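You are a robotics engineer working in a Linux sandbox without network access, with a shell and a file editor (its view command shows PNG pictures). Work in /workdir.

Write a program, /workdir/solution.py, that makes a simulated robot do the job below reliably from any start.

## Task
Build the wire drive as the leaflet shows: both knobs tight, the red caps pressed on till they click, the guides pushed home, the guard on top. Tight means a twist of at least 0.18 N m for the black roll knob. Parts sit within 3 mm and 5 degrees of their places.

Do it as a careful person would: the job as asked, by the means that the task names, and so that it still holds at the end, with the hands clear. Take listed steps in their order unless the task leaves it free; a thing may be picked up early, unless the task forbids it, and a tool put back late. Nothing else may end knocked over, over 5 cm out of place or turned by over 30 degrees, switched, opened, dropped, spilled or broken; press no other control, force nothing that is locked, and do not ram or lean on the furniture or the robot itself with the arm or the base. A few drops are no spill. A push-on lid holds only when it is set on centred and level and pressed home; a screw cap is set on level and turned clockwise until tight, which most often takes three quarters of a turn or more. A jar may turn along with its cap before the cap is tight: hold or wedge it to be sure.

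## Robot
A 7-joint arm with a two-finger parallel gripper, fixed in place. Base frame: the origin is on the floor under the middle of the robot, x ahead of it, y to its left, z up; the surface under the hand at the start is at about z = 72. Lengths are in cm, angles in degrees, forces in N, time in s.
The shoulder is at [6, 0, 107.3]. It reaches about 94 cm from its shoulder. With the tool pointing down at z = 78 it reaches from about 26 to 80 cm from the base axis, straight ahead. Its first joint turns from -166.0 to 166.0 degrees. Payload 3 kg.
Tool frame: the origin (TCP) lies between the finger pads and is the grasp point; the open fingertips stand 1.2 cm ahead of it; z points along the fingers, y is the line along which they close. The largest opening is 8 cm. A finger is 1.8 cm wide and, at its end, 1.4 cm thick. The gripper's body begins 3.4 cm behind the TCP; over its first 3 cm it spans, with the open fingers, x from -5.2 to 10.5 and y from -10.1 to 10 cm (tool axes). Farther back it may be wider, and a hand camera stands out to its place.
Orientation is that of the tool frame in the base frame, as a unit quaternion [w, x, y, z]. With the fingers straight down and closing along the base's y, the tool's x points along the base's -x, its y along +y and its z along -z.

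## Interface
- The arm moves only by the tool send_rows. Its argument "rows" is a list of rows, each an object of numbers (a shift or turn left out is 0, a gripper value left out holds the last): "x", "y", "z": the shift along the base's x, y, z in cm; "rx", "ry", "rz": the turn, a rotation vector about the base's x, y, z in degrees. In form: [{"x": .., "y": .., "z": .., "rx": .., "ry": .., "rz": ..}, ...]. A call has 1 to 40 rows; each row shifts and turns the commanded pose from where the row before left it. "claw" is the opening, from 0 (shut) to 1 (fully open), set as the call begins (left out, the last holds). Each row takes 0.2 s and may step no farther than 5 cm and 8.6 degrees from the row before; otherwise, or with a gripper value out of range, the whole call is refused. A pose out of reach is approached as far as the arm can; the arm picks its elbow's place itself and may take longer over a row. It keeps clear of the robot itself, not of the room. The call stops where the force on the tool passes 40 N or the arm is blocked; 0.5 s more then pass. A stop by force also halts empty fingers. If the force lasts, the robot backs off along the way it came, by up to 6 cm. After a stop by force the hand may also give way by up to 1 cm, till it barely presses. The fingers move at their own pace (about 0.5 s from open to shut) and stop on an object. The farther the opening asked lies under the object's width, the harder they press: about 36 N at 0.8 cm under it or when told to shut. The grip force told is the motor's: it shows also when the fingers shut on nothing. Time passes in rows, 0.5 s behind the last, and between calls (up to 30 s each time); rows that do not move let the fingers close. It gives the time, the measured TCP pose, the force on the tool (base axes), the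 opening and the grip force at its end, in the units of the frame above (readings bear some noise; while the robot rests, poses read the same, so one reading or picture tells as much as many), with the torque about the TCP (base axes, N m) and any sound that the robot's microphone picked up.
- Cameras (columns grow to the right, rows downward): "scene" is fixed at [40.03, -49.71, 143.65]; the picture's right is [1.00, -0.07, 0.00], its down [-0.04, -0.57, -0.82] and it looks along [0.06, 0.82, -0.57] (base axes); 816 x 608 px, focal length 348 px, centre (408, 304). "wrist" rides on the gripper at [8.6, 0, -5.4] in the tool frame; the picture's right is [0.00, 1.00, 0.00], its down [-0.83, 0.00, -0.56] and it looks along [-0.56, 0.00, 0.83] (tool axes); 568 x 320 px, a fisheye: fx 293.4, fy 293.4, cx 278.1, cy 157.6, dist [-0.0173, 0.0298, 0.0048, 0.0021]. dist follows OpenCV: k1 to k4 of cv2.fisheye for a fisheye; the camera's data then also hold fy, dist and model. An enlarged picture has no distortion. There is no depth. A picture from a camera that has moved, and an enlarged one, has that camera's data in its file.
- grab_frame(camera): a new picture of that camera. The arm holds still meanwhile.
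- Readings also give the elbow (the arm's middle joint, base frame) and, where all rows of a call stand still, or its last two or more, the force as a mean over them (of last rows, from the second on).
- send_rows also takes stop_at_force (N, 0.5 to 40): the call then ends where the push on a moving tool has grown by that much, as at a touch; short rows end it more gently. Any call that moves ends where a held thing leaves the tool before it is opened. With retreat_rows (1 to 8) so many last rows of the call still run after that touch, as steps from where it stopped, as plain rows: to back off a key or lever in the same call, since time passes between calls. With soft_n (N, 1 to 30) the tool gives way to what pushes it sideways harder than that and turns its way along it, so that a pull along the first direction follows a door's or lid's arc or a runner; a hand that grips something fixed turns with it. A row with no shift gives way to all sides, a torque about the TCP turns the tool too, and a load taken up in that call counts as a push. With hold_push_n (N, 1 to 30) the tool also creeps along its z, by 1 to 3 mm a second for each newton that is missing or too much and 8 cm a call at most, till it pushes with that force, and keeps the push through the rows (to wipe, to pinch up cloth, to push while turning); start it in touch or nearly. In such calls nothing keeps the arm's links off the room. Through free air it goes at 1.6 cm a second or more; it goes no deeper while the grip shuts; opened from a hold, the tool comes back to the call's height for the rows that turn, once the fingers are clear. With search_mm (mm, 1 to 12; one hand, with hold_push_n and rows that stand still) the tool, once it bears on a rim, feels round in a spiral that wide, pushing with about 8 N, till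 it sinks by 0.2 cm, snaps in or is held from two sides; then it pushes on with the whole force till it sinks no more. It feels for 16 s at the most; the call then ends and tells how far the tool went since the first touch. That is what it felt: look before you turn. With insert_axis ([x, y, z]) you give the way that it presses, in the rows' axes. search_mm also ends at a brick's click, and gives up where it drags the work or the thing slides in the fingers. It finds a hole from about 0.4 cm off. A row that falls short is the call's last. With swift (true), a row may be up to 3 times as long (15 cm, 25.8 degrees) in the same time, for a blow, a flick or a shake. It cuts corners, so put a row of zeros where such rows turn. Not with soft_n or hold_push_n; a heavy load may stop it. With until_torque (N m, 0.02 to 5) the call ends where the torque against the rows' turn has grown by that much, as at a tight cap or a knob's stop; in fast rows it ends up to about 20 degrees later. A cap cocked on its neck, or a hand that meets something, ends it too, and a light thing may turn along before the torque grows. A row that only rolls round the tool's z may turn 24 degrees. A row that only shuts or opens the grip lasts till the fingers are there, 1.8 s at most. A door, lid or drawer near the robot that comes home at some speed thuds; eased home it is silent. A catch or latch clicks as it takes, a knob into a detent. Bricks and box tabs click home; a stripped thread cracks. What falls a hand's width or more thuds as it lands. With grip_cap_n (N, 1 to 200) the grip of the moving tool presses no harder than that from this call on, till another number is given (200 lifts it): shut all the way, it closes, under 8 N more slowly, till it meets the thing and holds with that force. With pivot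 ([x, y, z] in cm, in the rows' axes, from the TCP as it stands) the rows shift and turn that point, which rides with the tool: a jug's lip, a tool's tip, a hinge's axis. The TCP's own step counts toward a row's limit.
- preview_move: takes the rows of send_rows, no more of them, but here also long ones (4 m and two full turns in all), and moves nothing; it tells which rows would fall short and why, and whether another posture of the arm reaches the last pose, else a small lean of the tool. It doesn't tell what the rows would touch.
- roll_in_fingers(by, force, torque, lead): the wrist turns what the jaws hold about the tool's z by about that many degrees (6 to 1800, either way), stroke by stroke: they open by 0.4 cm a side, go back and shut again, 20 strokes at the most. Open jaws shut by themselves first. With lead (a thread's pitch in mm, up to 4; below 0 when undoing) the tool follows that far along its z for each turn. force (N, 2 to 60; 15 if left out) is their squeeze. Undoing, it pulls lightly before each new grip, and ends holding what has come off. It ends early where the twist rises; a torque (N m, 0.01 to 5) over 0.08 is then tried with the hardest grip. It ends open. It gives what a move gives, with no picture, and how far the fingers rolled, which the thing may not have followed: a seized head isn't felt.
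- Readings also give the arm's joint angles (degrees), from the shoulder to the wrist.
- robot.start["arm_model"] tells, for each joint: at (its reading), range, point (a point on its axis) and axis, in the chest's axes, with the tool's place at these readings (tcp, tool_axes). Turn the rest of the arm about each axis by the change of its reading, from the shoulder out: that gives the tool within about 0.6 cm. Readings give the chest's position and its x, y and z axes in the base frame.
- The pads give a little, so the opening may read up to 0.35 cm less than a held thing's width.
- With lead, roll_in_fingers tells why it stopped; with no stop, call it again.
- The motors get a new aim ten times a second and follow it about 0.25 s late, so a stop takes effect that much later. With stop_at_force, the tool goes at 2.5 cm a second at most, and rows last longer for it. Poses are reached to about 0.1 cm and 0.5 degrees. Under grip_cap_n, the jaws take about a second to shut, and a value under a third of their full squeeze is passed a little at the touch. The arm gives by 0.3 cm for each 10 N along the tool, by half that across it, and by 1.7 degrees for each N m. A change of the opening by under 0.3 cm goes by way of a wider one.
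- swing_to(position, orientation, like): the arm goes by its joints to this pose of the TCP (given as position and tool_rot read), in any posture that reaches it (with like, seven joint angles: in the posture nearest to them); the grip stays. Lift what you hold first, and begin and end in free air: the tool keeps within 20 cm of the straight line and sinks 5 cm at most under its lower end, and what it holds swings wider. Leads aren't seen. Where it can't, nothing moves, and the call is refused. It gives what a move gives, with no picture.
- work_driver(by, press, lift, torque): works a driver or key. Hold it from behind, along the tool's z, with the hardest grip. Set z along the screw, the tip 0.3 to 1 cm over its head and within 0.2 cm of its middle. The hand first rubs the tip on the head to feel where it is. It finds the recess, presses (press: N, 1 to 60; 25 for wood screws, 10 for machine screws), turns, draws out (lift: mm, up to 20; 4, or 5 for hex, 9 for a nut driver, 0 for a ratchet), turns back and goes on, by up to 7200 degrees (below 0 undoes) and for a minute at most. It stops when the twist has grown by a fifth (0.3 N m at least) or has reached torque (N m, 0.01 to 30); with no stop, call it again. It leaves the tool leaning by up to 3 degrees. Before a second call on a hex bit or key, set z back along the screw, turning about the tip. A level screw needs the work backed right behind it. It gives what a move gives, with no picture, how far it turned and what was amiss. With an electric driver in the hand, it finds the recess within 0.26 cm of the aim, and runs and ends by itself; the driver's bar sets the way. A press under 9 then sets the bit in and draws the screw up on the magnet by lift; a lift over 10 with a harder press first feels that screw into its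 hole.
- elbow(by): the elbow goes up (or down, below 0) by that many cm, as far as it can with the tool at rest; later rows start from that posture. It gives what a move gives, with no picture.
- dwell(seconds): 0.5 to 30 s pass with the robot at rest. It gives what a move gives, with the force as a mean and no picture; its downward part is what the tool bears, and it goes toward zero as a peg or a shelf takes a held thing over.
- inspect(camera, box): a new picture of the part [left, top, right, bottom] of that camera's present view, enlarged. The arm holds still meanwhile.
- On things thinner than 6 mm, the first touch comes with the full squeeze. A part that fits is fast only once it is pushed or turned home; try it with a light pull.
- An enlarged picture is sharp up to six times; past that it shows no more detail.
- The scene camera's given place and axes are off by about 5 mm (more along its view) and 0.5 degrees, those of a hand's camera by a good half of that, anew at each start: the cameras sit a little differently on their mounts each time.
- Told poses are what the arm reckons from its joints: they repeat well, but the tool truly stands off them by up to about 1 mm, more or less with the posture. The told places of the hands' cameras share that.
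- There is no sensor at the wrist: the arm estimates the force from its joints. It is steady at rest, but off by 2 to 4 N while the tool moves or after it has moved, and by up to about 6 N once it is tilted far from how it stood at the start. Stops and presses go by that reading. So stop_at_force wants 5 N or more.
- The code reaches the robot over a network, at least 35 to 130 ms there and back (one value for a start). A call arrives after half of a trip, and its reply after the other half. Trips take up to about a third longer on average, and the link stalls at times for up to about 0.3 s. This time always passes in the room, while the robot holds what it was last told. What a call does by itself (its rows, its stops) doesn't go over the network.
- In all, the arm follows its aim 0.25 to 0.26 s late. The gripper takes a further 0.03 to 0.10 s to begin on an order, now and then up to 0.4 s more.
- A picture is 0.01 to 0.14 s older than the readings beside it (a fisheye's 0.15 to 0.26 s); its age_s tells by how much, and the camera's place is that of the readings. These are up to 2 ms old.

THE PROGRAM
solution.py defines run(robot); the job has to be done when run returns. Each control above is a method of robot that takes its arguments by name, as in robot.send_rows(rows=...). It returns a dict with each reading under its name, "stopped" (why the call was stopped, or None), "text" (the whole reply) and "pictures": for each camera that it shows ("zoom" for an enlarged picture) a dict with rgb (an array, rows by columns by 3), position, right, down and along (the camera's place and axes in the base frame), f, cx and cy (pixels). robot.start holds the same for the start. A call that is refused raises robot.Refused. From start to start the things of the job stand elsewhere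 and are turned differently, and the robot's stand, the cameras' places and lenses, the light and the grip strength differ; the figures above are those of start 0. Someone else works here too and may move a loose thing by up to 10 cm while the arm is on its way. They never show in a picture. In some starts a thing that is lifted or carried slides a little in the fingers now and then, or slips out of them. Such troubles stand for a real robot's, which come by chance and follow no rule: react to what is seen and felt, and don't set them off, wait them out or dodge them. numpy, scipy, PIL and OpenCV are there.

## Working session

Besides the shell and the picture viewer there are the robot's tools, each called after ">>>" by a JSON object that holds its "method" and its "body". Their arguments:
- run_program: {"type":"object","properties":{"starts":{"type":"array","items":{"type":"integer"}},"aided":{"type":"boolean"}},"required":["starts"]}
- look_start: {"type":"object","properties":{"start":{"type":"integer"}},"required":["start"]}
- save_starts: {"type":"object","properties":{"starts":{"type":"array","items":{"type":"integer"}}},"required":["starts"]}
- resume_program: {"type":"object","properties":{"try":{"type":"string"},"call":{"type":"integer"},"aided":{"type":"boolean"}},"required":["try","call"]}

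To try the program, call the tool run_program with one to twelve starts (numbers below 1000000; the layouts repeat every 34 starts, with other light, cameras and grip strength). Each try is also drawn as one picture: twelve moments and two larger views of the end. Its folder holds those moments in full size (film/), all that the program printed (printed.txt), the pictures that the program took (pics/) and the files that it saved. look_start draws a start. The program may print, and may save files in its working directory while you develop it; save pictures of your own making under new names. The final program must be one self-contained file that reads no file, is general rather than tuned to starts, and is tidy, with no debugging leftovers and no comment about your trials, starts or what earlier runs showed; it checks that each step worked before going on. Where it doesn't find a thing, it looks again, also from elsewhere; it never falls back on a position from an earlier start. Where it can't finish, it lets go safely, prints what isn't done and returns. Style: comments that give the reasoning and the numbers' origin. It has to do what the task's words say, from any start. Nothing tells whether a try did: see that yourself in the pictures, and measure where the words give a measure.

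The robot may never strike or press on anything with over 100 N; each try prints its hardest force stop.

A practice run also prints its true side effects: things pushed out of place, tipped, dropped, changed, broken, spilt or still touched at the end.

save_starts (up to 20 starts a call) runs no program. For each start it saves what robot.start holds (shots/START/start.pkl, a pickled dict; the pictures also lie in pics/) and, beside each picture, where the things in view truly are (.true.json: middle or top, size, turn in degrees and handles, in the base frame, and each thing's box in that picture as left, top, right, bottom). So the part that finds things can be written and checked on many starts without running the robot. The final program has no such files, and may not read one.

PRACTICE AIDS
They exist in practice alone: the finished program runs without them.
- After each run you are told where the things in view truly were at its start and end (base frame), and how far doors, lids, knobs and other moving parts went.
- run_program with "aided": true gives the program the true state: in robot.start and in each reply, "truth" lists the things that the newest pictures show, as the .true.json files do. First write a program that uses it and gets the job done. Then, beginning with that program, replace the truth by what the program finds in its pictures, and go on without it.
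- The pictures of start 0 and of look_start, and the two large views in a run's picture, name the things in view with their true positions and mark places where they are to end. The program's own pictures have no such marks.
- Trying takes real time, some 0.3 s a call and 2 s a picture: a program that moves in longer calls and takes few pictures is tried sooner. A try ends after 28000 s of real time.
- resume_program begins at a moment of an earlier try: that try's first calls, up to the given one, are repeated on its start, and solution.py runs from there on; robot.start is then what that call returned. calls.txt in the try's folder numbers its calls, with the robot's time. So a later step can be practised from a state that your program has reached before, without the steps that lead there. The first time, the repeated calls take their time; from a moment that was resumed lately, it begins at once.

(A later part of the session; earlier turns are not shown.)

```bash
cd /workdir; wc -l src/*.py dev/*.py; ls runs | tail -20
```

```text
    11 src/00_head.py
   242 src/10_geometry.py
    96 src/20_view.py
    84 src/25_fit.py
   208 src/30_models.py
   195 src/35_find.py
   101 src/40_survey.py
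   184 src/50_arm.py
   330 src/55_plan.py
   165 src/60_look.py
   126 src/70_build.py
   219 src/80_assemble.py
    12 src/90_run.py
   113 dev/aid.py
    66 dev/base0.py
    28 dev/col.py
    38 dev/collect.py
    22 dev/e1.py
    26 dev/e2.py
    37 dev/e3.py
    16 dev/e4.py
    23 dev/e5.py
    26 dev/e6.py
     5 dev/ed.py
    11 dev/grid.py
    17 dev/idf.py
     9 dev/idf2.py
    26 dev/idg.py
    17 dev/idg2.py
   116 dev/idh.py
    42 dev/idp.py
    33 dev/idp2.py
    13 dev/idq.py
  1973 dev/lib.py
    14 dev/m1.py
    52 dev/m2.py
    12 dev/mont.py
  1277 dev/oldlib.py
    15 dev/ortho0.py
    16 dev/rv.py
    15 dev/show.py
     7 dev/t1.py
    23 dev/t10.py
     6 dev/t11.py
     9 dev/t2.py
     7 dev/t3.py
    18 dev/t4.py
    12 dev/t5.py
    13 dev/t6.py
    16 dev/t7.py
    15 dev/t8.py
     7 dev/t9.py
    26 dev/t_find.py
    19 dev/tab.py
    15 dev/tab2.py
    33 dev/util.py
    41 dev/x1.py
    11 dev/x2.py
     3 dev/xs.py
  6312 total
004_start6
005_start2
006_start2
007_start2
008_start36
008_start37
008_start42
008_start44
008_start46
008_start52
009_start30
010_start30
011_start30
012_start30
013_start30
014_start30
015_start30
016_start30
017_start30
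018_start30
```

```bash
cd /workdir; cat src/00_head.py src/10_geometry.py src/20_view.py src/25_fit.py
```

```text
"""Builds the wire drive in the leaflet's order."""

from copy import copy
from dataclasses import dataclass
from functools import cached_property
from itertools import compress

import cv2
import numpy as np
from scipy.spatial import ConvexHull
from scipy.spatial.transform import Rotation


# ---------------------------------------------------------------------------
# Geometry (cm and degrees throughout)
# ---------------------------------------------------------------------------

EX, EY, EZ = np.eye(3)


def turn(vector):
    """Rotation matrix of a rotation vector given in degrees."""
    return Rotation.from_rotvec(vector, degrees=True).as_matrix()


def turn_vector(matrix):
    return Rotation.from_matrix(matrix).as_rotvec(degrees=True)


def unit(v):
    return v / (np.linalg.norm(v, axis=-1, keepdims=True) + 1e-12)


def wrap(angle, period=360):
    return (angle + period / 2) % period - period / 2


def dot(a, b):
    return (a * b).sum(-1)


def heading(v):
    return np.degrees(np.arctan2(v[..., 1], v[..., 0]))


def angle_between(a, b):
    return np.degrees(np.arccos(np.clip(dot(unit(a), unit(b)), -1, 1)))


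def shortest_turn(a, b):
    """The smallest rotation that takes direction a to direction b."""
    axis = np.cross(a, b)
    if np.linalg.norm(axis) < 1e-6:
        axis = np.cross(a, EX if abs(a[0]) < 0.9 else EY)
    return turn(unit(axis) * angle_between(a, b))


class Pose:
    """A rigid placement, or an array of them: pose * pose chains them, pose(points) maps points."""

    def __init__(self, p=(0, 0, 0), R=np.eye(3)):
        self.p, self.R = np.array(p, float), np.array(R, float)

    def __mul__(self, other):
        return Pose(self.p + (self.R @ other.p[..., None])[..., 0], self.R @ other.R)

    def __getitem__(self, index):
        return Pose(self.p[index], self.R[index])

    def __call__(self, points):
        offset = self.p[:, None] if self.p.ndim > 1 and np.ndim(points) > 1 else self.p
        return np.asarray(points, float) @ self.R.swapaxes(-1, -2) + offset

    def local(self, points):
        return (np.asarray(points, float) - self.p) @ self.R

    def inverse(self):
        back = self.R.swapaxes(-1, -2)
        return Pose(-(back @ self.p[..., None])[..., 0], back)

    def shifted(self, by):
        return Pose(self.p + by, self.R)

    @property
    def axis(self):
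        return self.R[..., 2]

    @property
    def yaw(self):
        return heading(self.R[..., 0])


def about(axis, angle):
    return turn(np.multiply.outer(angle, axis))


def level(p, yaw=0.0):
    return Pose(p, about(EZ, yaw))


def spun(pose, angle):
    return pose * Pose(R=about(EZ, angle))


def stacked(poses):
    return Pose([pose.p for pose in poses], [pose.R for pose in poses])


class Solid:
    """A union of convex pieces. Each is the planes of its faces (outward normal and
    offset) and a wire of points along its sharp edges."""

    def __init__(self, pieces=()):
        self.pieces = list(pieces)

    def __add__(self, other):
        return Solid(self.pieces + other.pieces)

    @cached_property
    def planes(self):
        return np.vstack([planes for planes, _ in self.pieces])

    @cached_property
    def wire(self):
        return np.vstack([wire for _, wire in self.pieces])

    def per_piece(self, operation, values):
        starts = np.cumsum([0] + [len(planes) for planes, _ in self.pieces[:-1]])
        return operation.reduceat(values, starts, axis=1)

    def placed(self, pose):
        turned = [(planes[:, :3] @ pose.R.T, planes[:, 3], wire) for planes, wire in self.pieces]
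        return Solid((np.c_[normals, offsets - normals @ pose.p], pose(wire)) for normals, offsets, wire in turned)

    def heights(self, points):
        return np.atleast_2d(points) @ self.planes[:, :3].T + self.planes[:, 3]

    def distance(self, points):
        """Distance of each point from the surface, below zero inside. Off corners it errs low."""
        if not self.pieces:
            return np.full(len(np.atleast_2d(points)), np.inf)
        return self.per_piece(np.maximum, self.heights(points)).min(1)

    def near(self, points, reach):
        """The pieces within reach of any of the points."""
        if not self.pieces:
            return self
        close = self.per_piece(np.maximum, self.heights(points)).min(0) < reach
        return Solid(compress(self.pieces, close))

    def skin(self, spacing):
        """Points all over its surface."""
        points = []
        for planes, wire in self.pieces:
            spans = zip(wire.min(0), wire.max(0))
            cloud = grid(*[np.linspace(a, b, int((b - a) / spacing) + 2) for a, b in spans])
            heights = cloud @ planes[:, :3].T + planes[:, 3]
            onto_faces = cloud - heights.max(1, keepdims=True) * planes[heights.argmax(1), :3]
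            points += [wire, onto_faces[abs(heights.max(1)) < spacing / 2]]
        points = np.vstack(points)
        return points[self.distance(points) < 0.05]

    def hides(self, points, eye, grow):
        """Which points it hides from the eye, with its faces moved out by `grow`."""
        if not self.pieces or not len(points):
            return np.zeros(len(points), bool)
        start = self.heights(points) - grow
        rise = self.heights(eye) - grow - start
        crossing = -start / np.where(abs(rise) < 1e-9, 1e-9, rise)
        enter = self.per_piece(np.maximum, np.where(rise < 0, crossing, 0))
        leave = self.per_piece(np.minimum, np.where(rise < 0, 1, crossing))
        return (np.maximum(enter, 0) < np.minimum(leave, 1)).any(1)


def convex(corners, spacing=0.4):
    hull = ConvexHull(corners)
    wire = [hull.points[hull.vertices]]
    for face, neighbours in enumerate(hull.neighbors):
        for k, other in enumerate(neighbours):
            if face < other and angle_between(hull.equations[face, :3], hull.equations[other, :3]) > 25:
                a, b = hull.points[np.delete(hull.simplices[face], k)]
                wire.append(np.linspace(a, b, int(np.linalg.norm(b - a) / spacing) + 2)[1:-1])
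    return Solid([(np.unique(hull.equations.round(5), axis=0), np.vstack(wire))])


def grid(*ticks):
    return np.stack(np.meshgrid(*ticks, indexing="ij"), -1).reshape(-1, len(ticks))


def box(x, y, z, spacing=0.4):
    """A box from its (from, to) spans along x, y and z."""
    return convex(grid(x, y, z), spacing)


def cylinder(radius, z0, z1, x=0.0, y=0.0):
    return convex(np.vstack([ring(radius, z, 16, x, y)[:, :3] for z in (z0, z1)]), 1.0)


def union(solids):
    return sum(solids, Solid())


# Edges are arrays with one row for each sample: its point, then its direction.

def line(a, b, n):
    a, b = np.array(a, float), np.array(b, float)
    along = 0.05 + 0.9 * (np.arange(n) + 0.5) / n       # corners are left out
    return np.c_[a + along[:, None] * (b - a), np.tile(unit(b - a), (n, 1))]


def polygon(corners, z, n):
    return np.vstack([line([*a, z], [*b, z], n) for a, b in zip(corners, np.roll(corners, -1, 0))])


def rectangle(x, y, z, n):
    return polygon([(x[0], y[0]), (x[1], y[0]), (x[1], y[1]), (x[0], y[1])], z, n)


def hexagon(across_flats, z, n, x=0.0, y=0.0):
    """Its corners point along y."""
    t = np.radians(np.arange(30, 390, 60))
    return polygon(across_flats / 3 ** 0.5 * np.c_[np.cos(t), np.sin(t)] + [x, y], z, n)


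def ring(radius, z, n, x=0.0, y=0.0):
    t = np.arange(n) * 2 * np.pi / n
    c, s = np.cos(t), np.sin(t)
    return np.c_[x + radius * c, y + radius * s, z + 0 * t, -s, c, 0 * t]


def lobes(radius, depth, z, count=8):
    """A wavy ring, with a crest on x."""
    t = np.arange(6 * count) * np.pi / (3 * count)
    r, dr = radius + depth * np.cos(count * t), -count * depth * np.sin(count * t)
    c, s = np.cos(t), np.sin(t)
    return np.c_[r * c, r * s, z + 0 * t, unit(np.c_[dr * c - r * s, dr * s + r * c, 0 * t])]


def cuboid(x, y, z, n):
    uprights = [line([a, b, z[0]], [a, b, z[1]], n) for a in x for b in y]
    return np.vstack([rectangle(x, y, height, n) for height in z] + uprights)


def flanks(eye, radius, z0, z1, x=0.0, y=0.0):
    """The two lines along which an upright cylinder's wall turns from the eye."""
    d = eye[:2] - [x, y]
    towards, spread = np.arctan2(d[1], d[0]), np.arccos(min(1, radius / (np.hypot(*d) + 1e-9)))
    feet = [(x + radius * np.cos(t), y + radius * np.sin(t)) for t in (towards - spread, towards + spread)]
    return np.vstack([line([*foot, z0], [*foot, z1], 6) for foot in feet])


def moved_edges(pose, edges):
    return np.c_[pose(edges[:, :3]), edges[:, 3:] @ pose.R.T]


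# ---------------------------------------------------------------------------
# Pictures
# ---------------------------------------------------------------------------

class View:
    """One picture with its camera's pose (the told one unless another is given) and the hand in it."""

    def __init__(self, picture, camera=None, hand=Solid()):
        self.rgb, self.hand = picture["rgb"], hand
        self.f, self.centre = picture["f"], np.array([picture["cx"], picture["cy"]])
        self.fisheye = picture.get("dist")
        axes = np.array([picture[k] for k in ("right", "down", "along")], float).T
        self.camera = camera or Pose(picture["position"], Rotation.from_matrix(axes).as_matrix())
        self.size = np.array(self.rgb.shape[1::-1])
        self.known_slopes = {}

    def within(self, frame):
        """The same picture, with the camera's place given in another frame."""
        view = copy(self)
        view.camera, view.hand = frame.inverse() * self.camera, self.hand.placed(frame.inverse())
        return view

    @property
    def eye(self):
        return self.camera.p

    def pixels(self, points):
        q = self.camera.local(points)
        if self.fisheye is None:
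            return self.centre + self.f * q[..., :2] / np.maximum(q[..., 2:], 1e-3)
        angle = np.arctan2(np.linalg.norm(q[..., :2], axis=-1), q[..., 2])
        bent = angle * (1 + sum(k * angle ** (2 * i + 2) for i, k in enumerate(self.fisheye)))
        return self.centre + self.f * bent[..., None] * unit(q[..., :2])

    def shifted_pixels(self, points, shifts):
        """The points' pixels in an undistorted picture, with a row for each shift."""
        x, y, z = np.float32(self.camera.local(points).T[:, None]) + np.float32(shifts @ self.camera.R).T[..., None]
        zoom = np.float32(self.f) / np.maximum(z, 1e-3)
        return np.stack([x * zoom, y * zoom], -1) + np.float32(self.centre)

    def inside(self, pixels, border=3):
        return ((pixels > border) & (pixels < self.size - 1 - border)).all(-1)

    def shows(self, points, screens=Solid(), border=3):
        return self.inside(self.pixels(points), border) & ~(screens + self.hand).hides(points, self.eye, 0)

    def on_plane(self, pixels, z):
        """Where the rays of an undistorted picture meet the level plane at z."""
        q = (np.asarray(pixels, float) - self.centre) / self.f
        rays = np.concatenate([q, np.ones_like(q[..., :1])], -1) @ self.camera.R.T
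        return self.eye + rays * (z - self.eye[2]) / np.minimum(rays[..., 2:], -1e-3)

    def scale(self, point):
        """Pixels per cm at that point."""
        return self.f / max(self.camera.local(point)[2], 1.0)

    @cached_property
    def smooth(self):
        # The root evens out contrast, so that edges between dark faces count too.
        return cv2.GaussianBlur(np.sqrt(self.rgb.astype(np.float32) + 4), (0, 0), 1.0)

    def slopes(self, blur):
        """Products of the blurred picture's slopes (xx, yy, xy), from which the contrast
        across any direction follows."""
        if blur not in self.known_slopes:
            image = cv2.GaussianBlur(self.smooth, (0, 0), blur) * blur
            dx, dy = (cv2.Sobel(image, -1, *order, ksize=1) for order in ((1, 0), (0, 1)))
            self.known_slopes[blur] = np.stack([(dx * dx).sum(2), (dy * dy).sum(2), (dx * dy).sum(2)], -1) / 4
        return self.known_slopes[blur]

    def project_edges(self, edges):
        """Pixels of edge samples and the edges' normals in the picture."""
        at = self.pixels(edges[..., :3])
        along = unit(self.pixels(edges[..., :3] + 0.01 * edges[..., 3:]) - at)
        return at, along[..., ::-1] * [1, -1]

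    def find_edges(self, at, normal, reach):
        """Distance along each normal to the best edge within reach, and its strength."""
        steps = np.arange(-reach - 1, reach + 1.01, 0.5)
        across = at[:, None] + steps[:, None] * normal[:, None]
        along = (normal[:, ::-1] * [1, -1])[:, None]
        profile = np.mean([sample(self.smooth, across + k * along, cv2.INTER_CUBIC) for k in (-2, 0, 2)], 0)
        slope = np.linalg.norm(profile[:, 2:] - profile[:, :-2], axis=2)
        mid = slope[:, 1:-1]
        merit = ((mid >= slope[:, 2:]) & (mid > slope[:, :-2])) * mid * np.exp(-(steps[2:-2] / reach) ** 2)
        rows, best = np.arange(len(at)), merit.argmax(1)
        before, peak, after = (slope[rows, best + k] for k in range(3))
        fine = np.clip(0.25 * (before - after) / np.minimum(before - 2 * peak + after, -1e-6), -0.25, 0.25)
        return steps[best + 2] + fine, peak * (merit.max(1) > 0)


def sample(image, pixels, how=cv2.INTER_LINEAR):
    """The image's values at a two-dimensional array of pixels."""
    return cv2.remap(image, np.clip(pixels, -9, 9999).astype(np.float32), None, how, borderMode=cv2.BORDER_REPLICATE)


# ---------------------------------------------------------------------------
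# Fitting shapes to pictures
# ---------------------------------------------------------------------------

class Shape:
    """A thing's solid and its sharp edges. `walls` are its upright cylinders
    (radius, from, to, x, y), whose outline depends on where the eye is."""

    def __init__(self, edges, walls=(), solids=()):
        self.edges, self.walls = np.vstack(edges), walls
        self.solid = union(list(solids) + [cylinder(*wall) for wall in walls])

    def visible_edges(self, view, pose, screens):
        """The edge samples that the view shows past the screens, in the thing's own frame."""
        eye = pose.local(view.eye)
        edges = np.vstack([self.edges] + [flanks(eye, *wall) for wall in self.walls])
        edges = edges[view.inside(view.pixels(pose(edges[:, :3])))]
        edges = edges[~self.solid.hides(edges[:, :3], eye, -0.02)]      # shrunk, to spare its own edges
        return edges[~(screens + view.hand).hides(pose(edges[:, :3]), view.eye, 0.04)]


class Pairing:
    """A shape's edges, each paired with the best edge near it in one picture."""

    def __init__(self, view, shape, pose, reach, screens):
        self.view, self.reach = view, max(2.5, reach * view.scale(pose.p))
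        edges = shape.visible_edges(view, pose, screens)
        at, self.normal = view.project_edges(moved_edges(pose, edges))
        offset, strength = view.find_edges(at, self.normal, self.reach) if len(edges) else np.zeros((2, 0))
        self.points, self.found = edges[:, :3], at + offset[:, None] * self.normal
        self.weight = np.clip((strength - 0.08) / 0.3, 0, 1)     # grain stays under 0.08

    def misses(self, pose):
        return ((self.view.pixels(pose(self.points)) - self.found) * self.normal).sum(1)

    def agreement(self, pose):
        """For each edge sample, from 0 to 1: whether the picture has an edge right there."""
        return np.sqrt(self.weight) * np.exp(-(self.misses(pose) / (0.6 * self.reach)) ** 2)


def nudged(pose, x):
    """The pose shifted and turned about its origin by x, in the base's axes."""
    return Pose(pose.p + x[:3], turn(x[3:]) @ pose.R)


def fit(shape, pose, views, spread, reaches, screens=Solid()):
    """Moves a shape till its edges lie on those in the views, looking for them within
    ever smaller reaches. `spread` says how far each of its six freedoms may be off.
    Returns the pose and the share of its edges that the pictures bear out."""
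    x, spread = np.zeros(6), np.maximum(spread, 1e-5)
    for reach in reaches:
        pairs = [Pairing(view, shape, nudged(pose, x), reach, screens) for view in views]
        weight = np.concatenate([pair.weight for pair in pairs])
        if len(weight) < 8:
            return pose, 0.0
        width = np.concatenate([np.full(len(pair.weight), pair.reach / 3) for pair in pairs])

        def misses(y):
            return np.concatenate([pair.misses(nudged(pose, y)) for pair in pairs]) / width

        miss = misses(x)
        slope = np.array([misses(x + 1e-3 * step) - miss for step in np.eye(6)]).T / 1e-3
        change = np.zeros(6)
        for _ in range(5):
            # Far-off pairs are mostly mistaken ones, so they count less and less.
            trust = 0.3 * weight / (1 + (miss + slope @ change) ** 2) ** 2
            change = -np.linalg.solve(slope.T @ (slope * trust[:, None]) + np.diag(spread ** -2.0),
                                      slope.T @ (trust * miss) + x / spread ** 2)
        x += change
    pose = nudged(pose, x)
    return pose, float(np.concatenate([pair.agreement(pose) for pair in pairs]).mean())


def rate_shifts(shape, pose, view, shifts, blur, screens=Solid()):
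    """Rates each shift of a shape by how much edge the picture has under its edges."""
    edges = moved_edges(pose, shape.visible_edges(view, pose, screens))
    if len(edges) < 8:
        return np.zeros(len(shifts))
    normal = view.project_edges(edges)[1]
    slopes = sample(view.slopes(max(1, round(blur * view.scale(pose.p)))), view.shifted_pixels(edges[:, :3], shifts))
    across = np.einsum("snk,nk->sn", slopes, np.float32(np.c_[normal ** 2, 2 * normal.prod(1)]))
    return np.tanh(np.sqrt(abs(across))).mean(1)
```

```bash
cd /workdir; cat src/30_models.py src/35_find.py
```

```text
# ---------------------------------------------------------------------------
# The things. Their sizes were measured in close-up pictures, the order of work is the leaflet's.
# ---------------------------------------------------------------------------

TABLE = 72.0
BOARD_TOP = TABLE + 1.2
PLATE_TOP = TABLE + 6.2
ALONG_X = Pose(R=turn(EY * 90))     # lays a shape's z along x
SHAFTS = [(-3.4, -2.03), (3.4, -2.03)]
AXLES = [(-3.4, 2.03), (3.4, 2.03)]
PINS = [(-7.2, -4.2), (7.2, 4.2)]
WIRE_HEIGHT = 1.0
BOSS_FACE = 7.4


def housing_shape():
    """Its origin is the middle of the plate's top; x runs from IN to OUT, y towards the motor."""
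    plate = (-8.5, 8.5), (-5.5, 5.5)
    arrow = [(-1.79, -4.92), (1.82, -4.92), (1.82, -5.28), (2.7, -4.8), (1.82, -4.32), (1.82, -4.68), (-1.79, -4.68)]
    edges = [rectangle(*plate, 0, 24), rectangle(*plate, -1, 8), rectangle((-0.835, 0.835), (-0.535, 0.535), 0, 8),
             polygon(arrow, 0, 5)]
    motor = cylinder(2.0, 5.0, 11.8).placed(Pose([0, 0, -3.4], turn(EX * -90)))
    solids = [box(*plate, (-1, 0)), box((-7, 7), (-5, 5), (-6, -1), 2), box((-8.5, 8.5), (-6, 6), (-6.2, -5.8)), motor]
    walls = []
    for x, y in SHAFTS:
        hexagonal = hexagon(1.2, 1.335, 3, x, y)
        edges += [hexagonal, ring(0.183, 2.59, 12, x, y)]
        solids += [cylinder(0.62, 0, 1.335, x, y)]
        walls += [(0.3, 1.7, 2.45, x, y)]
    for x, y in AXLES:
        edges += [ring(1.0, 0.39, 24, x, y), ring(0.293, 2.47, 12, x, y)]
        solids += [cylinder(1.0, 0, 0.39, x, y)]
        walls += [(0.49, 0.39, 1.7, x, y), (0.4, 1.7, 2.35, x, y)]
    for side in (-1, 1):
        boss = (side * 6.01, side * 7.39), (-1.185, 1.185), (0, 2.16)
        edges += [cuboid(*boss, 5)] + [moved_edges(ALONG_X, ring(0.464, x, 12, -WIRE_HEIGHT)) for x in boss[0]]
        solids += [box(*boss)]
    for x, y in grid((-7.2, 7.2), (-4.2, 4.2)):
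        edges += [ring(0.6, 5.0, 20, x, y)]
        walls += [(0.6, 0, 5.0, x, y)]
    for x, y in PINS:
        edges += [ring(0.175, 6.0, 10, x, y)]
        walls += [(0.35, 5.0, 5.6, x, y)]
        solids += [cylinder(0.2, 5.6, 6.0, x, y)]
    return Shape(edges, walls, solids)


def board_shape(fittings):
    """Its origin is the middle of its top; y runs away from the robot."""
    spans = (-8.5, 8.5), (-13.5, 13.5)
    return Shape([rectangle(*spans, 0, 30)], solids=[box(*spans, (-1.2, 0))] + fittings)


def peg(x, y, collar, radius, height):
    return cylinder(1.2, 0, collar, x, y) + cylinder(radius, collar, height, x, y)


def rails(x, y):
    return box((x - 0.8, x + 0.8), (y - 1.1, y + 1.1), (0, 0.3))


def leaflet_shape():
    """Its origin is the middle of its foot. The sheet leans back from there, on a prop."""
    ruled = [((-20.1, y), (20.1, y)) for y in (0.9, 9.9, 18.9)] + [((x, 0.9), (x, 27.9)) for x in (-20.1, -10.05, 20.1)]
    ruled += [((x, 9.9), (x, 27.9)) for x in (0, 10.05)] + [((5, 0.9), (5, 9.9))]
    edges = [rectangle((-21, 21), (0, 30.6), 0, 24)] + [line([*a, 0], [*b, 0], 12) for a, b in ruled]
    tent = convex(np.vstack([grid((-21, 21), (0.2, 19.3), [0]), grid((-21, 21), [15.7], [LEAFLET_HEIGHT])]), 2)
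    return Shape([moved_edges(SHEET, np.vstack(edges))], solids=[tent])


LEAFLET_HEIGHT = 26.5
SHEET = Pose([0, 0, 0.2], turn(EX * 59.4))
LEAFLET = leaflet_shape()
HOUSING = housing_shape()
ROLL_BOARD = board_shape(
    [peg(x, -10, 0.75, 0.6, 1.4) + peg(x, -3.5, 0.6, 0.5, 1.4) + cylinder(0.3, 0, 0.8, x, 3.5) for x in (-4.2, 4.2)]
    + [box((2.7, 5.7), (8.8, 11.2), (0, 1.0)), rails(-5.1, 10.1)])
GUARD_BOARD = board_shape(
    [peg(x, -10, 0.5, 0.4, 1.1) for x in (-4.5, 4.5)] + [rails(1.1, -4)]
    + [box((x - 0.4, x + 0.4), (3, 11), (0, 0.75)) for x in (-5, 5)])


@dataclass(eq=False)
class Kind:
    """A sort of part. Its origin is its middle, and it goes into its seat along its -z."""
    name: str
    colour: str
    shape: Shape
    half_height: float
    width: float            # across the jaws
    grip: float = 0.0       # where along its z the pads take it
    period: float = 0       # degrees about z after which it is the same; 0 if round
    reversible: bool = False        # whether both ends are alike
    rests: tuple = (0,)     # tilts from upright at which it can be put down, the most useful first
    steady: float = 20      # degrees off level from which it settles when let go: half its tipping angle
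    patch: np.ndarray = None        # outline of its coloured part, if that isn't all of it

    @cached_property
    def reach(self):
        return np.linalg.norm(self.shape.solid.wire, axis=1).max()

    @cached_property
    def outline(self):
        return self.shape.solid.wire if self.patch is None else self.patch


def guide_shape():
    tip = convex(np.vstack([ring(0.45, -1.5, 16)[:, :3], ring(0.2, -2.15, 16)[:, :3]]))
    return Shape([ring(0.75, 2.145, 28), ring(0.75, 0.16, 28), ring(0.2, -2.145, 12)],
                 [(0.75, 0.16, 2.145), (0.453, -1.5, 0.16)], [tip])


BLOCK_SPANS = (-0.787, 0.787), (-0.489, 0.489), (-1.895, 1.895)
GUARD_SPANS = (-8.2, 8.2), (-5.2, 5.2)

BLOCK = Kind("brass guide block", "brass", Shape(
    [cuboid(*BLOCK_SPANS, 9)] + [moved_edges(ALONG_X, ring(0.12, x, 8)) for x in BLOCK_SPANS[0]],
    solids=[box(*BLOCK_SPANS)]), 1.9, 1.0, grip=1.0, period=180, reversible=True, rests=(0, 90), steady=7)
WASHER = Kind("brass thrust washer", "brass", Shape(
    [ring(r, z, n) for r, n in ((1.385, 36), (0.828, 24)) for z in (-0.2, 0.2)], [(1.385, -0.2, 0.2)]),
    0.2, 2.8, reversible=True)
DRIVE_ROLL = Kind("blue drive roll", "blue", Shape(
    [e for z in (-1, 1) for e in (ring(2.0, 0.533 * z, 48), hexagon(1.235, 0.6 * z, 5))], [(2.0, -0.533, 0.533)]),
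    0.6, 4.0, period=60, reversible=True, patch=ring(1.5, 0.6, 24)[:, :3])
KNOB = Kind("black roll knob", "black", Shape(
    [ring(0.985, -1.385, 36), ring(0.53, -1.4, 12), lobes(1.222, 0.06, 0.0), lobes(1.222, 0.06, 1.385)],
    [(0.985, -1.385, 0.0)], [cylinder(1.24, 0, 1.385)]), 1.4, 2.5, grip=0.7, period=45, rests=(0, 90, 180), steady=15)
PRESSURE_ROLL = Kind("black pressure roll", "black", Shape(
    [e for z in (-1, 1) for e in (ring(1.997, 0.57 * z, 48), ring(0.62, 0.6 * z, 20))], [(1.997, -0.57, 0.57)]),
    0.6, 4.0, reversible=True)
CAP = Kind("red axle cap", "red", Shape(
    [ring(0.897, -0.7, 36), ring(0.52, -0.7, 16), ring(0.897, 0.58, 36), ring(0.783, 0.7, 24)],
    [(0.897, -0.7, 0.58)], [cylinder(0.783, 0.58, 0.7)]), 0.7, 1.8, rests=(0, 90, 180))
INLET_GUIDE = Kind("white inlet guide", "white", guide_shape(), 2.15, 1.5, grip=1.75, rests=(90,), steady=12)
OUTLET_GUIDE = Kind("brass outlet guide", "brass", guide_shape(), 2.15, 1.5, grip=1.75, rests=(90,), steady=12)
GUARD = Kind("amber guard", "amber", Shape(
    [rectangle(*GUARD_SPANS, -0.8, 24), ring(0.98, 1.22, 24), ring(0.98, -0.8, 24)]
    + [ring(0.39, -0.8, 12, *pin) for pin in PINS],
    [(0.98, -0.8, 1.2)], [box(*GUARD_SPANS, (-1.2, -0.8))]), 1.2, 2.0, grip=0.4, period=180)
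GUIDES = INLET_GUIDE, OUTLET_GUIDE
LOOSE_KINDS = [BLOCK, WASHER, DRIVE_ROLL, KNOB, PRESSURE_ROLL, CAP, INLET_GUIDE, OUTLET_GUIDE]


@dataclass(eq=False)
class Seat:
    """Where a part belongs in the housing's frame. It goes in from `run` out along its z, meets
    the close fit at `rim`, and slides home by its weight from `drop`."""
    kind: Kind
    pose: Pose
    run: float
    rim: float
    drop: float = 0.0


SEATS = (
    [Seat(BLOCK, Pose([0, 0, 0.9]), 1.0, 1.0)]
    + [Seat(WASHER, Pose([x, y, 0.2]), 2.6, 1.35, 0.6) for x, y in SHAFTS]
    + [Seat(DRIVE_ROLL, Pose([x, y, WIRE_HEIGHT]), 2.2, 0.95, 0.5) for x, y in SHAFTS]
    + [Seat(KNOB, Pose([x, y, 3.0]), 1.0, 1.0) for x, y in SHAFTS]
    + [Seat(PRESSURE_ROLL, Pose([x, y, WIRE_HEIGHT]), 2.1, 2.1, 0.9) for x, y in AXLES]
    + [Seat(CAP, Pose([x, y, 2.3]), 0.9, 0.9) for x, y in AXLES]
    + [Seat(kind, Pose([side * (BOSS_FACE - 0.16), 0, WIRE_HEIGHT], turn(EY * side * 90)), 2.3, 1.7)
       for kind, side in ((INLET_GUIDE, -1), (OUTLET_GUIDE, 1))]
    + [Seat(GUARD, Pose([0, 0, 6.2]), 1.0, 1.0)])


# The hand, in the tool frame.

def pad_edges(opening):
    """The dark pads' borders that the wrist camera sees."""
    edges = []
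    for side in (-1, 1):
        def at(x, y, z):
            return [x, side * (opening / 2 + y), z]
        edges += [line(at(0.87, 0.932, -0.5), at(0.87, 0.932, 0.85), 14),
                  line(at(-0.83, 0.812, -0.56), at(0.82, 0.812, -0.56), 14),
                  line(at(-0.86, 0.12, -0.56), at(-0.86, 0.7, -0.56), 8),
                  line(at(0.87, 0.12, 0.95), at(0.87, 0.8, 0.95), 8)]
    return Shape(edges)


# Their outlines were felt by touching a pin.
FINGER = (box((-0.9, 0.9), (0, 1.4), (-0.6, 1.2))
          + convex(np.vstack([grid((-0.9, 0.9), (0.8, 1.45), [-0.5]), grid((-1.0, 1.0), (1.1, 2.35), [-2.1]),
                              grid((-1.1, 1.1), (1.3, 2.9), [-3.4])])))
PALM = (convex(np.vstack([grid((-1.75, 1.75), (-9.6, 9.6), [-3.4]), grid((-2.05, 2.05), (-10.2, 10.2), [-4.6]),
                          grid((-2.5, 2.5), (-10.2, 10.2), [-6.4]), grid((-3.1, 3.1), (-10.2, 10.2), [-10.6])]), 0.6)
        + box((-5.2, -2.9), (-1.6, 1.6), (-7.8, -4.3), 1.0)
        + box((7.6, 11.0), (-1.5, 1.5), (-8.2, -4.7), 1.0)      # the camera
        + box((3.0, 9.5), (-1.5, 1.5), (-12, -7.5), 2.0)        # its stalk
        + cylinder(5.5, -24, -10.6))


FINGER_SKIN, PALM_SKIN = FINGER.skin(0.5), PALM.skin(1.0)


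def jaws(opening):
    return [level([0, side * opening / 2, 0], 90 - side * 90) for side in (-1, 1)]


def fingers(opening):
    return union(FINGER.placed(jaw) for jaw in jaws(opening))


def finger_skin(opening):
    return np.vstack([jaw(FINGER_SKIN) for jaw in jaws(opening)])


# ---------------------------------------------------------------------------
# Finding parts
# ---------------------------------------------------------------------------

@dataclass(eq=False)
class Part:
    kind: Kind
    pose: Pose
    score: float = 1.0

    @property
    def solid(self):
        return self.kind.shape.solid.placed(self.pose)


def disc(radius):
    return cv2.getStructuringElement(cv2.MORPH_ELLIPSE, (2 * max(1, int(radius)) + 1,) * 2)


def tones(view, white):
    """Brightness, redness and yellowness, all relative to the table's colour. Measured:
    wood 0.6, 0.2, 0.3; brass 0.6, 0.2, 0.8; blue 0.5, -0.5, -0.6; red 0.5, 1.0, 0.1; black 0.3, 0, 0."""
    colour = (cv2.GaussianBlur(view.rgb, (0, 0), 0.8).astype(np.float32) + 2) / np.float32(white)
    red, green, blue = np.moveaxis(colour, -1, 0)
    return colour.mean(-1), np.log(red / green), np.log(green / blue)


def ramp(values, zero, one):
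    return np.clip((values - zero) / (one - zero), 0, 1)


def colour_map(view, colour, white):
    """How well each pixel has the colour, from 0 to 1."""
    bright, red, yellow = tones(view, white)
    if colour == "brass":       # the amber guard is redder, the yellow tray yellower
        return ramp(yellow, 0.3, 0.7) * ramp(yellow, 1.4, 1.1) * ramp(red, 0.42, 0.32) * ramp(bright, 0.15, 0.3)
    if colour == "blue":
        return ramp(yellow, -0.2, -0.5) * ramp(red, -0.1, -0.35)
    if colour == "red":
        return ramp(red, 0.35, 0.75) * ramp(yellow, 0.6, 0.35)
    if colour == "black":       # the housing's foot is blacker than any part
        return ramp(bright, 0.6, 0.3) * ramp(bright, 0.1, 0.16) * ramp(abs(red), 0.3, 0.15) * ramp(yellow, -0.3, -0.15)
    if colour == "table":
        return ramp(bright, 0.5, 0.65) * ramp(abs(red), 0.2, 0.12) * ramp(abs(yellow), 0.25, 0.15)
    # White shows against the pale table only as a narrow thing brighter than its surroundings.
    side = int(2.2 * view.scale(view.on_plane(view.centre, BOARD_TOP)))
    around = cv2.morphologyEx(bright, cv2.MORPH_OPEN, np.ones((side, side), np.uint8))
    return ramp(bright / around, 1.0, 1.2) * ramp(abs(yellow), 0.2, 0.1) * ramp(bright, 0.7, 0.95)


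def seeds(colours, scale):
    """Pixels in the middle of part-sized patches of a colour map, the widest first."""
    mask = cv2.morphologyEx((colours > 0.55).astype(np.uint8), cv2.MORPH_OPEN, disc(0.1 * scale))
    for contour in cv2.findContours(mask, cv2.RETR_CCOMP, cv2.CHAIN_APPROX_SIMPLE)[0]:
        if cv2.contourArea(contour) < 4 * scale ** 2:       # fills the bores
            cv2.fillPoly(mask, [contour], 1)
    depth = cv2.distanceTransform(np.pad(mask, 1), cv2.DIST_L2, 5)[1:-1, 1:-1]
    found = []
    while depth.max() > 0.3 * scale:
        _, width, _, pixel = cv2.minMaxLoc(depth)
        if width < 2.8 * scale:
            found.append(np.array(pixel, float))
        cv2.circle(depth, pixel, int(1.5 * width + 0.8 * scale), 0, -1)
    return found


def silhouette(view, solid):
    mask = np.zeros(view.size[::-1], np.uint8)
    for _, wire in solid.pieces:
        cv2.fillConvexPoly(mask, cv2.convexHull(np.clip(view.pixels(wire), -9999, 9999).round().astype(np.int32)), 1)
    return mask


def lies(kind):
    """The ways in which a part may lie, as (tilt from upright, rotation)."""
    def all_round(tilt, step, spin=0, period=360):
        return [(tilt, turn(EZ * yaw) @ turn(EY * tilt) @ turn(EZ * spin)) for yaw in range(0, period, step)]

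    if kind is BLOCK:
        return all_round(0, 15, 0, 180) + all_round(90, 12, 0, 180) + all_round(90, 12, 90, 180)
    if kind in GUIDES:
        return all_round(90, 10)
    flat = all_round(0, 20 if kind is DRIVE_ROLL else 360, 0, 60)
    if kind.reversible:
        return flat + all_round(14, 45) + all_round(28, 30)
    return flat + all_round(180, 360) + all_round(85, 15) + all_round(22, 45) + all_round(158, 45)


class Finder:
    """Finds loose parts in one view, given the fixed things that they can rest on, and others that only hide them."""

    def __init__(self, view, white, furniture, screens):
        self.view, self.white, self.furniture, self.screens = view, white, furniture, furniture + screens
        self.hand = cv2.dilate(silhouette(view, view.hand), disc(6))

    def ground(self, pixel):
        """The point of the furniture that the pixel shows."""
        ray = np.linspace(self.view.on_plane(pixel, PLATE_TOP + 0.3), self.view.on_plane(pixel, TABLE), 40)
        return ray[np.argmax(self.furniture.distance(ray) < 0.1)]

    def set_on(self, kind, pose, height):
        """Slides the pose along its ray till the part's lowest point is at that height."""
        lowest = (kind.shape.solid.wire @ pose.R[2]).min()
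        return Pose(self.view.on_plane(self.view.pixels(pose.p), height - lowest), pose.R)

    def guesses(self, kind, seed, ground, colours):
        """For each way of lying, the best place near the seed and its rating."""
        ticks = np.arange(-1.5, 1.51, 0.12)
        shifts = grid(ticks, ticks, [0])
        shifts = shifts[np.linalg.norm(shifts, axis=1) < 1.55]
        spots = 0.7 * kind.outline[::len(kind.outline) // 16]
        for _, R in lies(kind):
            pose = self.set_on(kind, Pose(self.view.on_plane(seed, ground), R), ground)
            coloured = sample(colours, self.view.pixels(pose(spots) + shifts[:, None])).mean(1)
            likely = coloured > 0.7 * coloured.max()
            if likely.any():
                rating = rate_shifts(kind.shape, pose, self.view, shifts[likely], 0.06) * (1 + coloured[likely])
                yield rating.max(), kind, pose.shifted(shifts[likely][rating.argmax()])

    def settle(self, kind, pose):
        """Fitted poses: first a free one, then those in which it lies flat on a known level."""
        view, screens = self.view, self.screens.near(np.linspace(pose.p + EZ * 2, self.view.eye, 30), 3)
        spins = np.arange(0, kind.period, 15) if 0 < kind.period < 180 else [0]
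        pose, agreement = max((fit(kind.shape, spun(pose, spin), [view], [0.4, 0.4, 0.5, 10, 10, 10],
                                   [0.2, 0.15, 0.1, 0.06, 0.04], screens) for spin in spins), key=lambda f: f[1])
        yield pose, 0.88 * agreement     # odd poses are the rarer ones
        for axis in (EZ, -EZ, unit(pose.axis * [1, 1, 0])):
            R = shortest_turn(pose.axis, axis) @ pose.R
            if kind is BLOCK and abs(axis[2]) < 0.5:
                face = R[:, np.argmax(abs(R[2]))]
                R = shortest_turn(face, EZ * np.sign(face[2])) @ R
            if np.linalg.norm(turn_vector(R @ pose.R.T)) < 9:
                for height in (TABLE, BOARD_TOP, BOARD_TOP + 0.8, PLATE_TOP):
                    flat = self.set_on(kind, Pose(pose.p, R), height)
                    if abs(flat.p[2] - pose.p[2]) < 1.5 and self.rests(kind, flat):
                        yield fit(kind.shape, flat, [view], [0.2, 0.2, 0.05, 0.3, 0.3, 5], [0.1, 0.06, 0.04], screens)

    def rests(self, kind, pose):
        """Whether it touches the furniture there, neither afloat nor sunk in."""
        return abs(self.furniture.distance(pose(kind.shape.solid.wire)).min()) < 0.45

    def judge(self, kind, pose, agreement, colours):
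        """Scores a pose by its edges and by the colour being inside it rather than around it."""
        shape = kind.shape.solid if kind.patch is None else Solid([(None, kind.patch)])
        inner = silhouette(self.view, Solid((None, pose(wire)) for _, wire in shape.pieces))
        around = cv2.dilate(inner, disc(0.35 * self.view.scale(pose.p))) > inner
        points = pose(0.7 * kind.outline)
        shown = self.view.shows(points + EZ * 0.6, self.screens)
        if shown.mean() < 0.75 or not around.any():
            return 0.0
        contrast = colours[inner > 0].mean() - colours[around].mean()
        return agreement * np.sqrt(ramp(contrast, 0.1, 0.8) * shown.mean()) * (1.0 if self.rests(kind, pose) else 0.8)

    def which_end(self, cap):
        """A cap looks much the same from both ends, but for its dark bore."""
        toward = np.sign(cap.axis @ (self.view.eye - cap.p))
        middle, rim = (sample(self.view.smooth, self.view.pixels(cap(ring(r, 0.7 * toward, 12)[None, :, :3]))).mean()
                       for r in (0.2, 0.68))
        return cap if (middle < 0.9 * rim) == (toward < 0) else cap * Pose(R=turn(EX * 180))

    def identify(self, seed, ground, kinds, colours):
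        guesses = sorted((g for kind in kinds for g in self.guesses(kind, seed, ground, colours)), key=lambda g: -g[0])
        tried, parts = [], []
        for rating, kind, pose in guesses:
            if rating < 0.8 * guesses[0][0] or len(tried) == 6:
                break
            if any(kind is other and angle_between(pose.axis, axis) < 18 for other, axis in tried):
                continue
            tried.append((kind, pose.axis))
            for fitted, agreement in self.settle(kind, self.which_end(pose) if kind is CAP else pose):
                if kind is not CAP or self.which_end(fitted) is fitted:
                    parts.append(Part(kind, fitted, self.judge(kind, fitted, agreement, colours)))
        return max(parts, key=lambda part: part.score, default=None)

    def parts(self, names, wanted=lambda point: True):
        """The parts of the named colours whose places are `wanted`, the surest first."""
        scale = self.view.scale(self.view.on_plane(self.view.centre, BOARD_TOP))
        parts = []
        for name in names:
            colours = (colour_map(self.view, name, self.white) * (1 - self.hand)).astype(np.float32)
            for seed in seeds(colours, scale):
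                point = self.ground(seed)
                explained = any(part.score > 0.55 and silhouette(self.view, part.solid)[int(seed[1]), int(seed[0])]
                                for part in parts)
                hidden = self.screens.hides(self.view.on_plane(seed[None], point[2] + 1.5), self.view.eye, -0.3)[0]
                if wanted(point) and not explained and not hidden:
                    kinds = [kind for kind in LOOSE_KINDS if kind.colour == name]
                    parts += filter(None, [self.identify(seed, point[2], kinds, colours)])
        kept = []
        for part in sorted(parts, key=lambda part: -part.score):
            if part.score > 0.35 and all(other.solid.distance(part.pose.p)[0] > 0.8 for other in kept):
                kept.append(part)
        return kept
```

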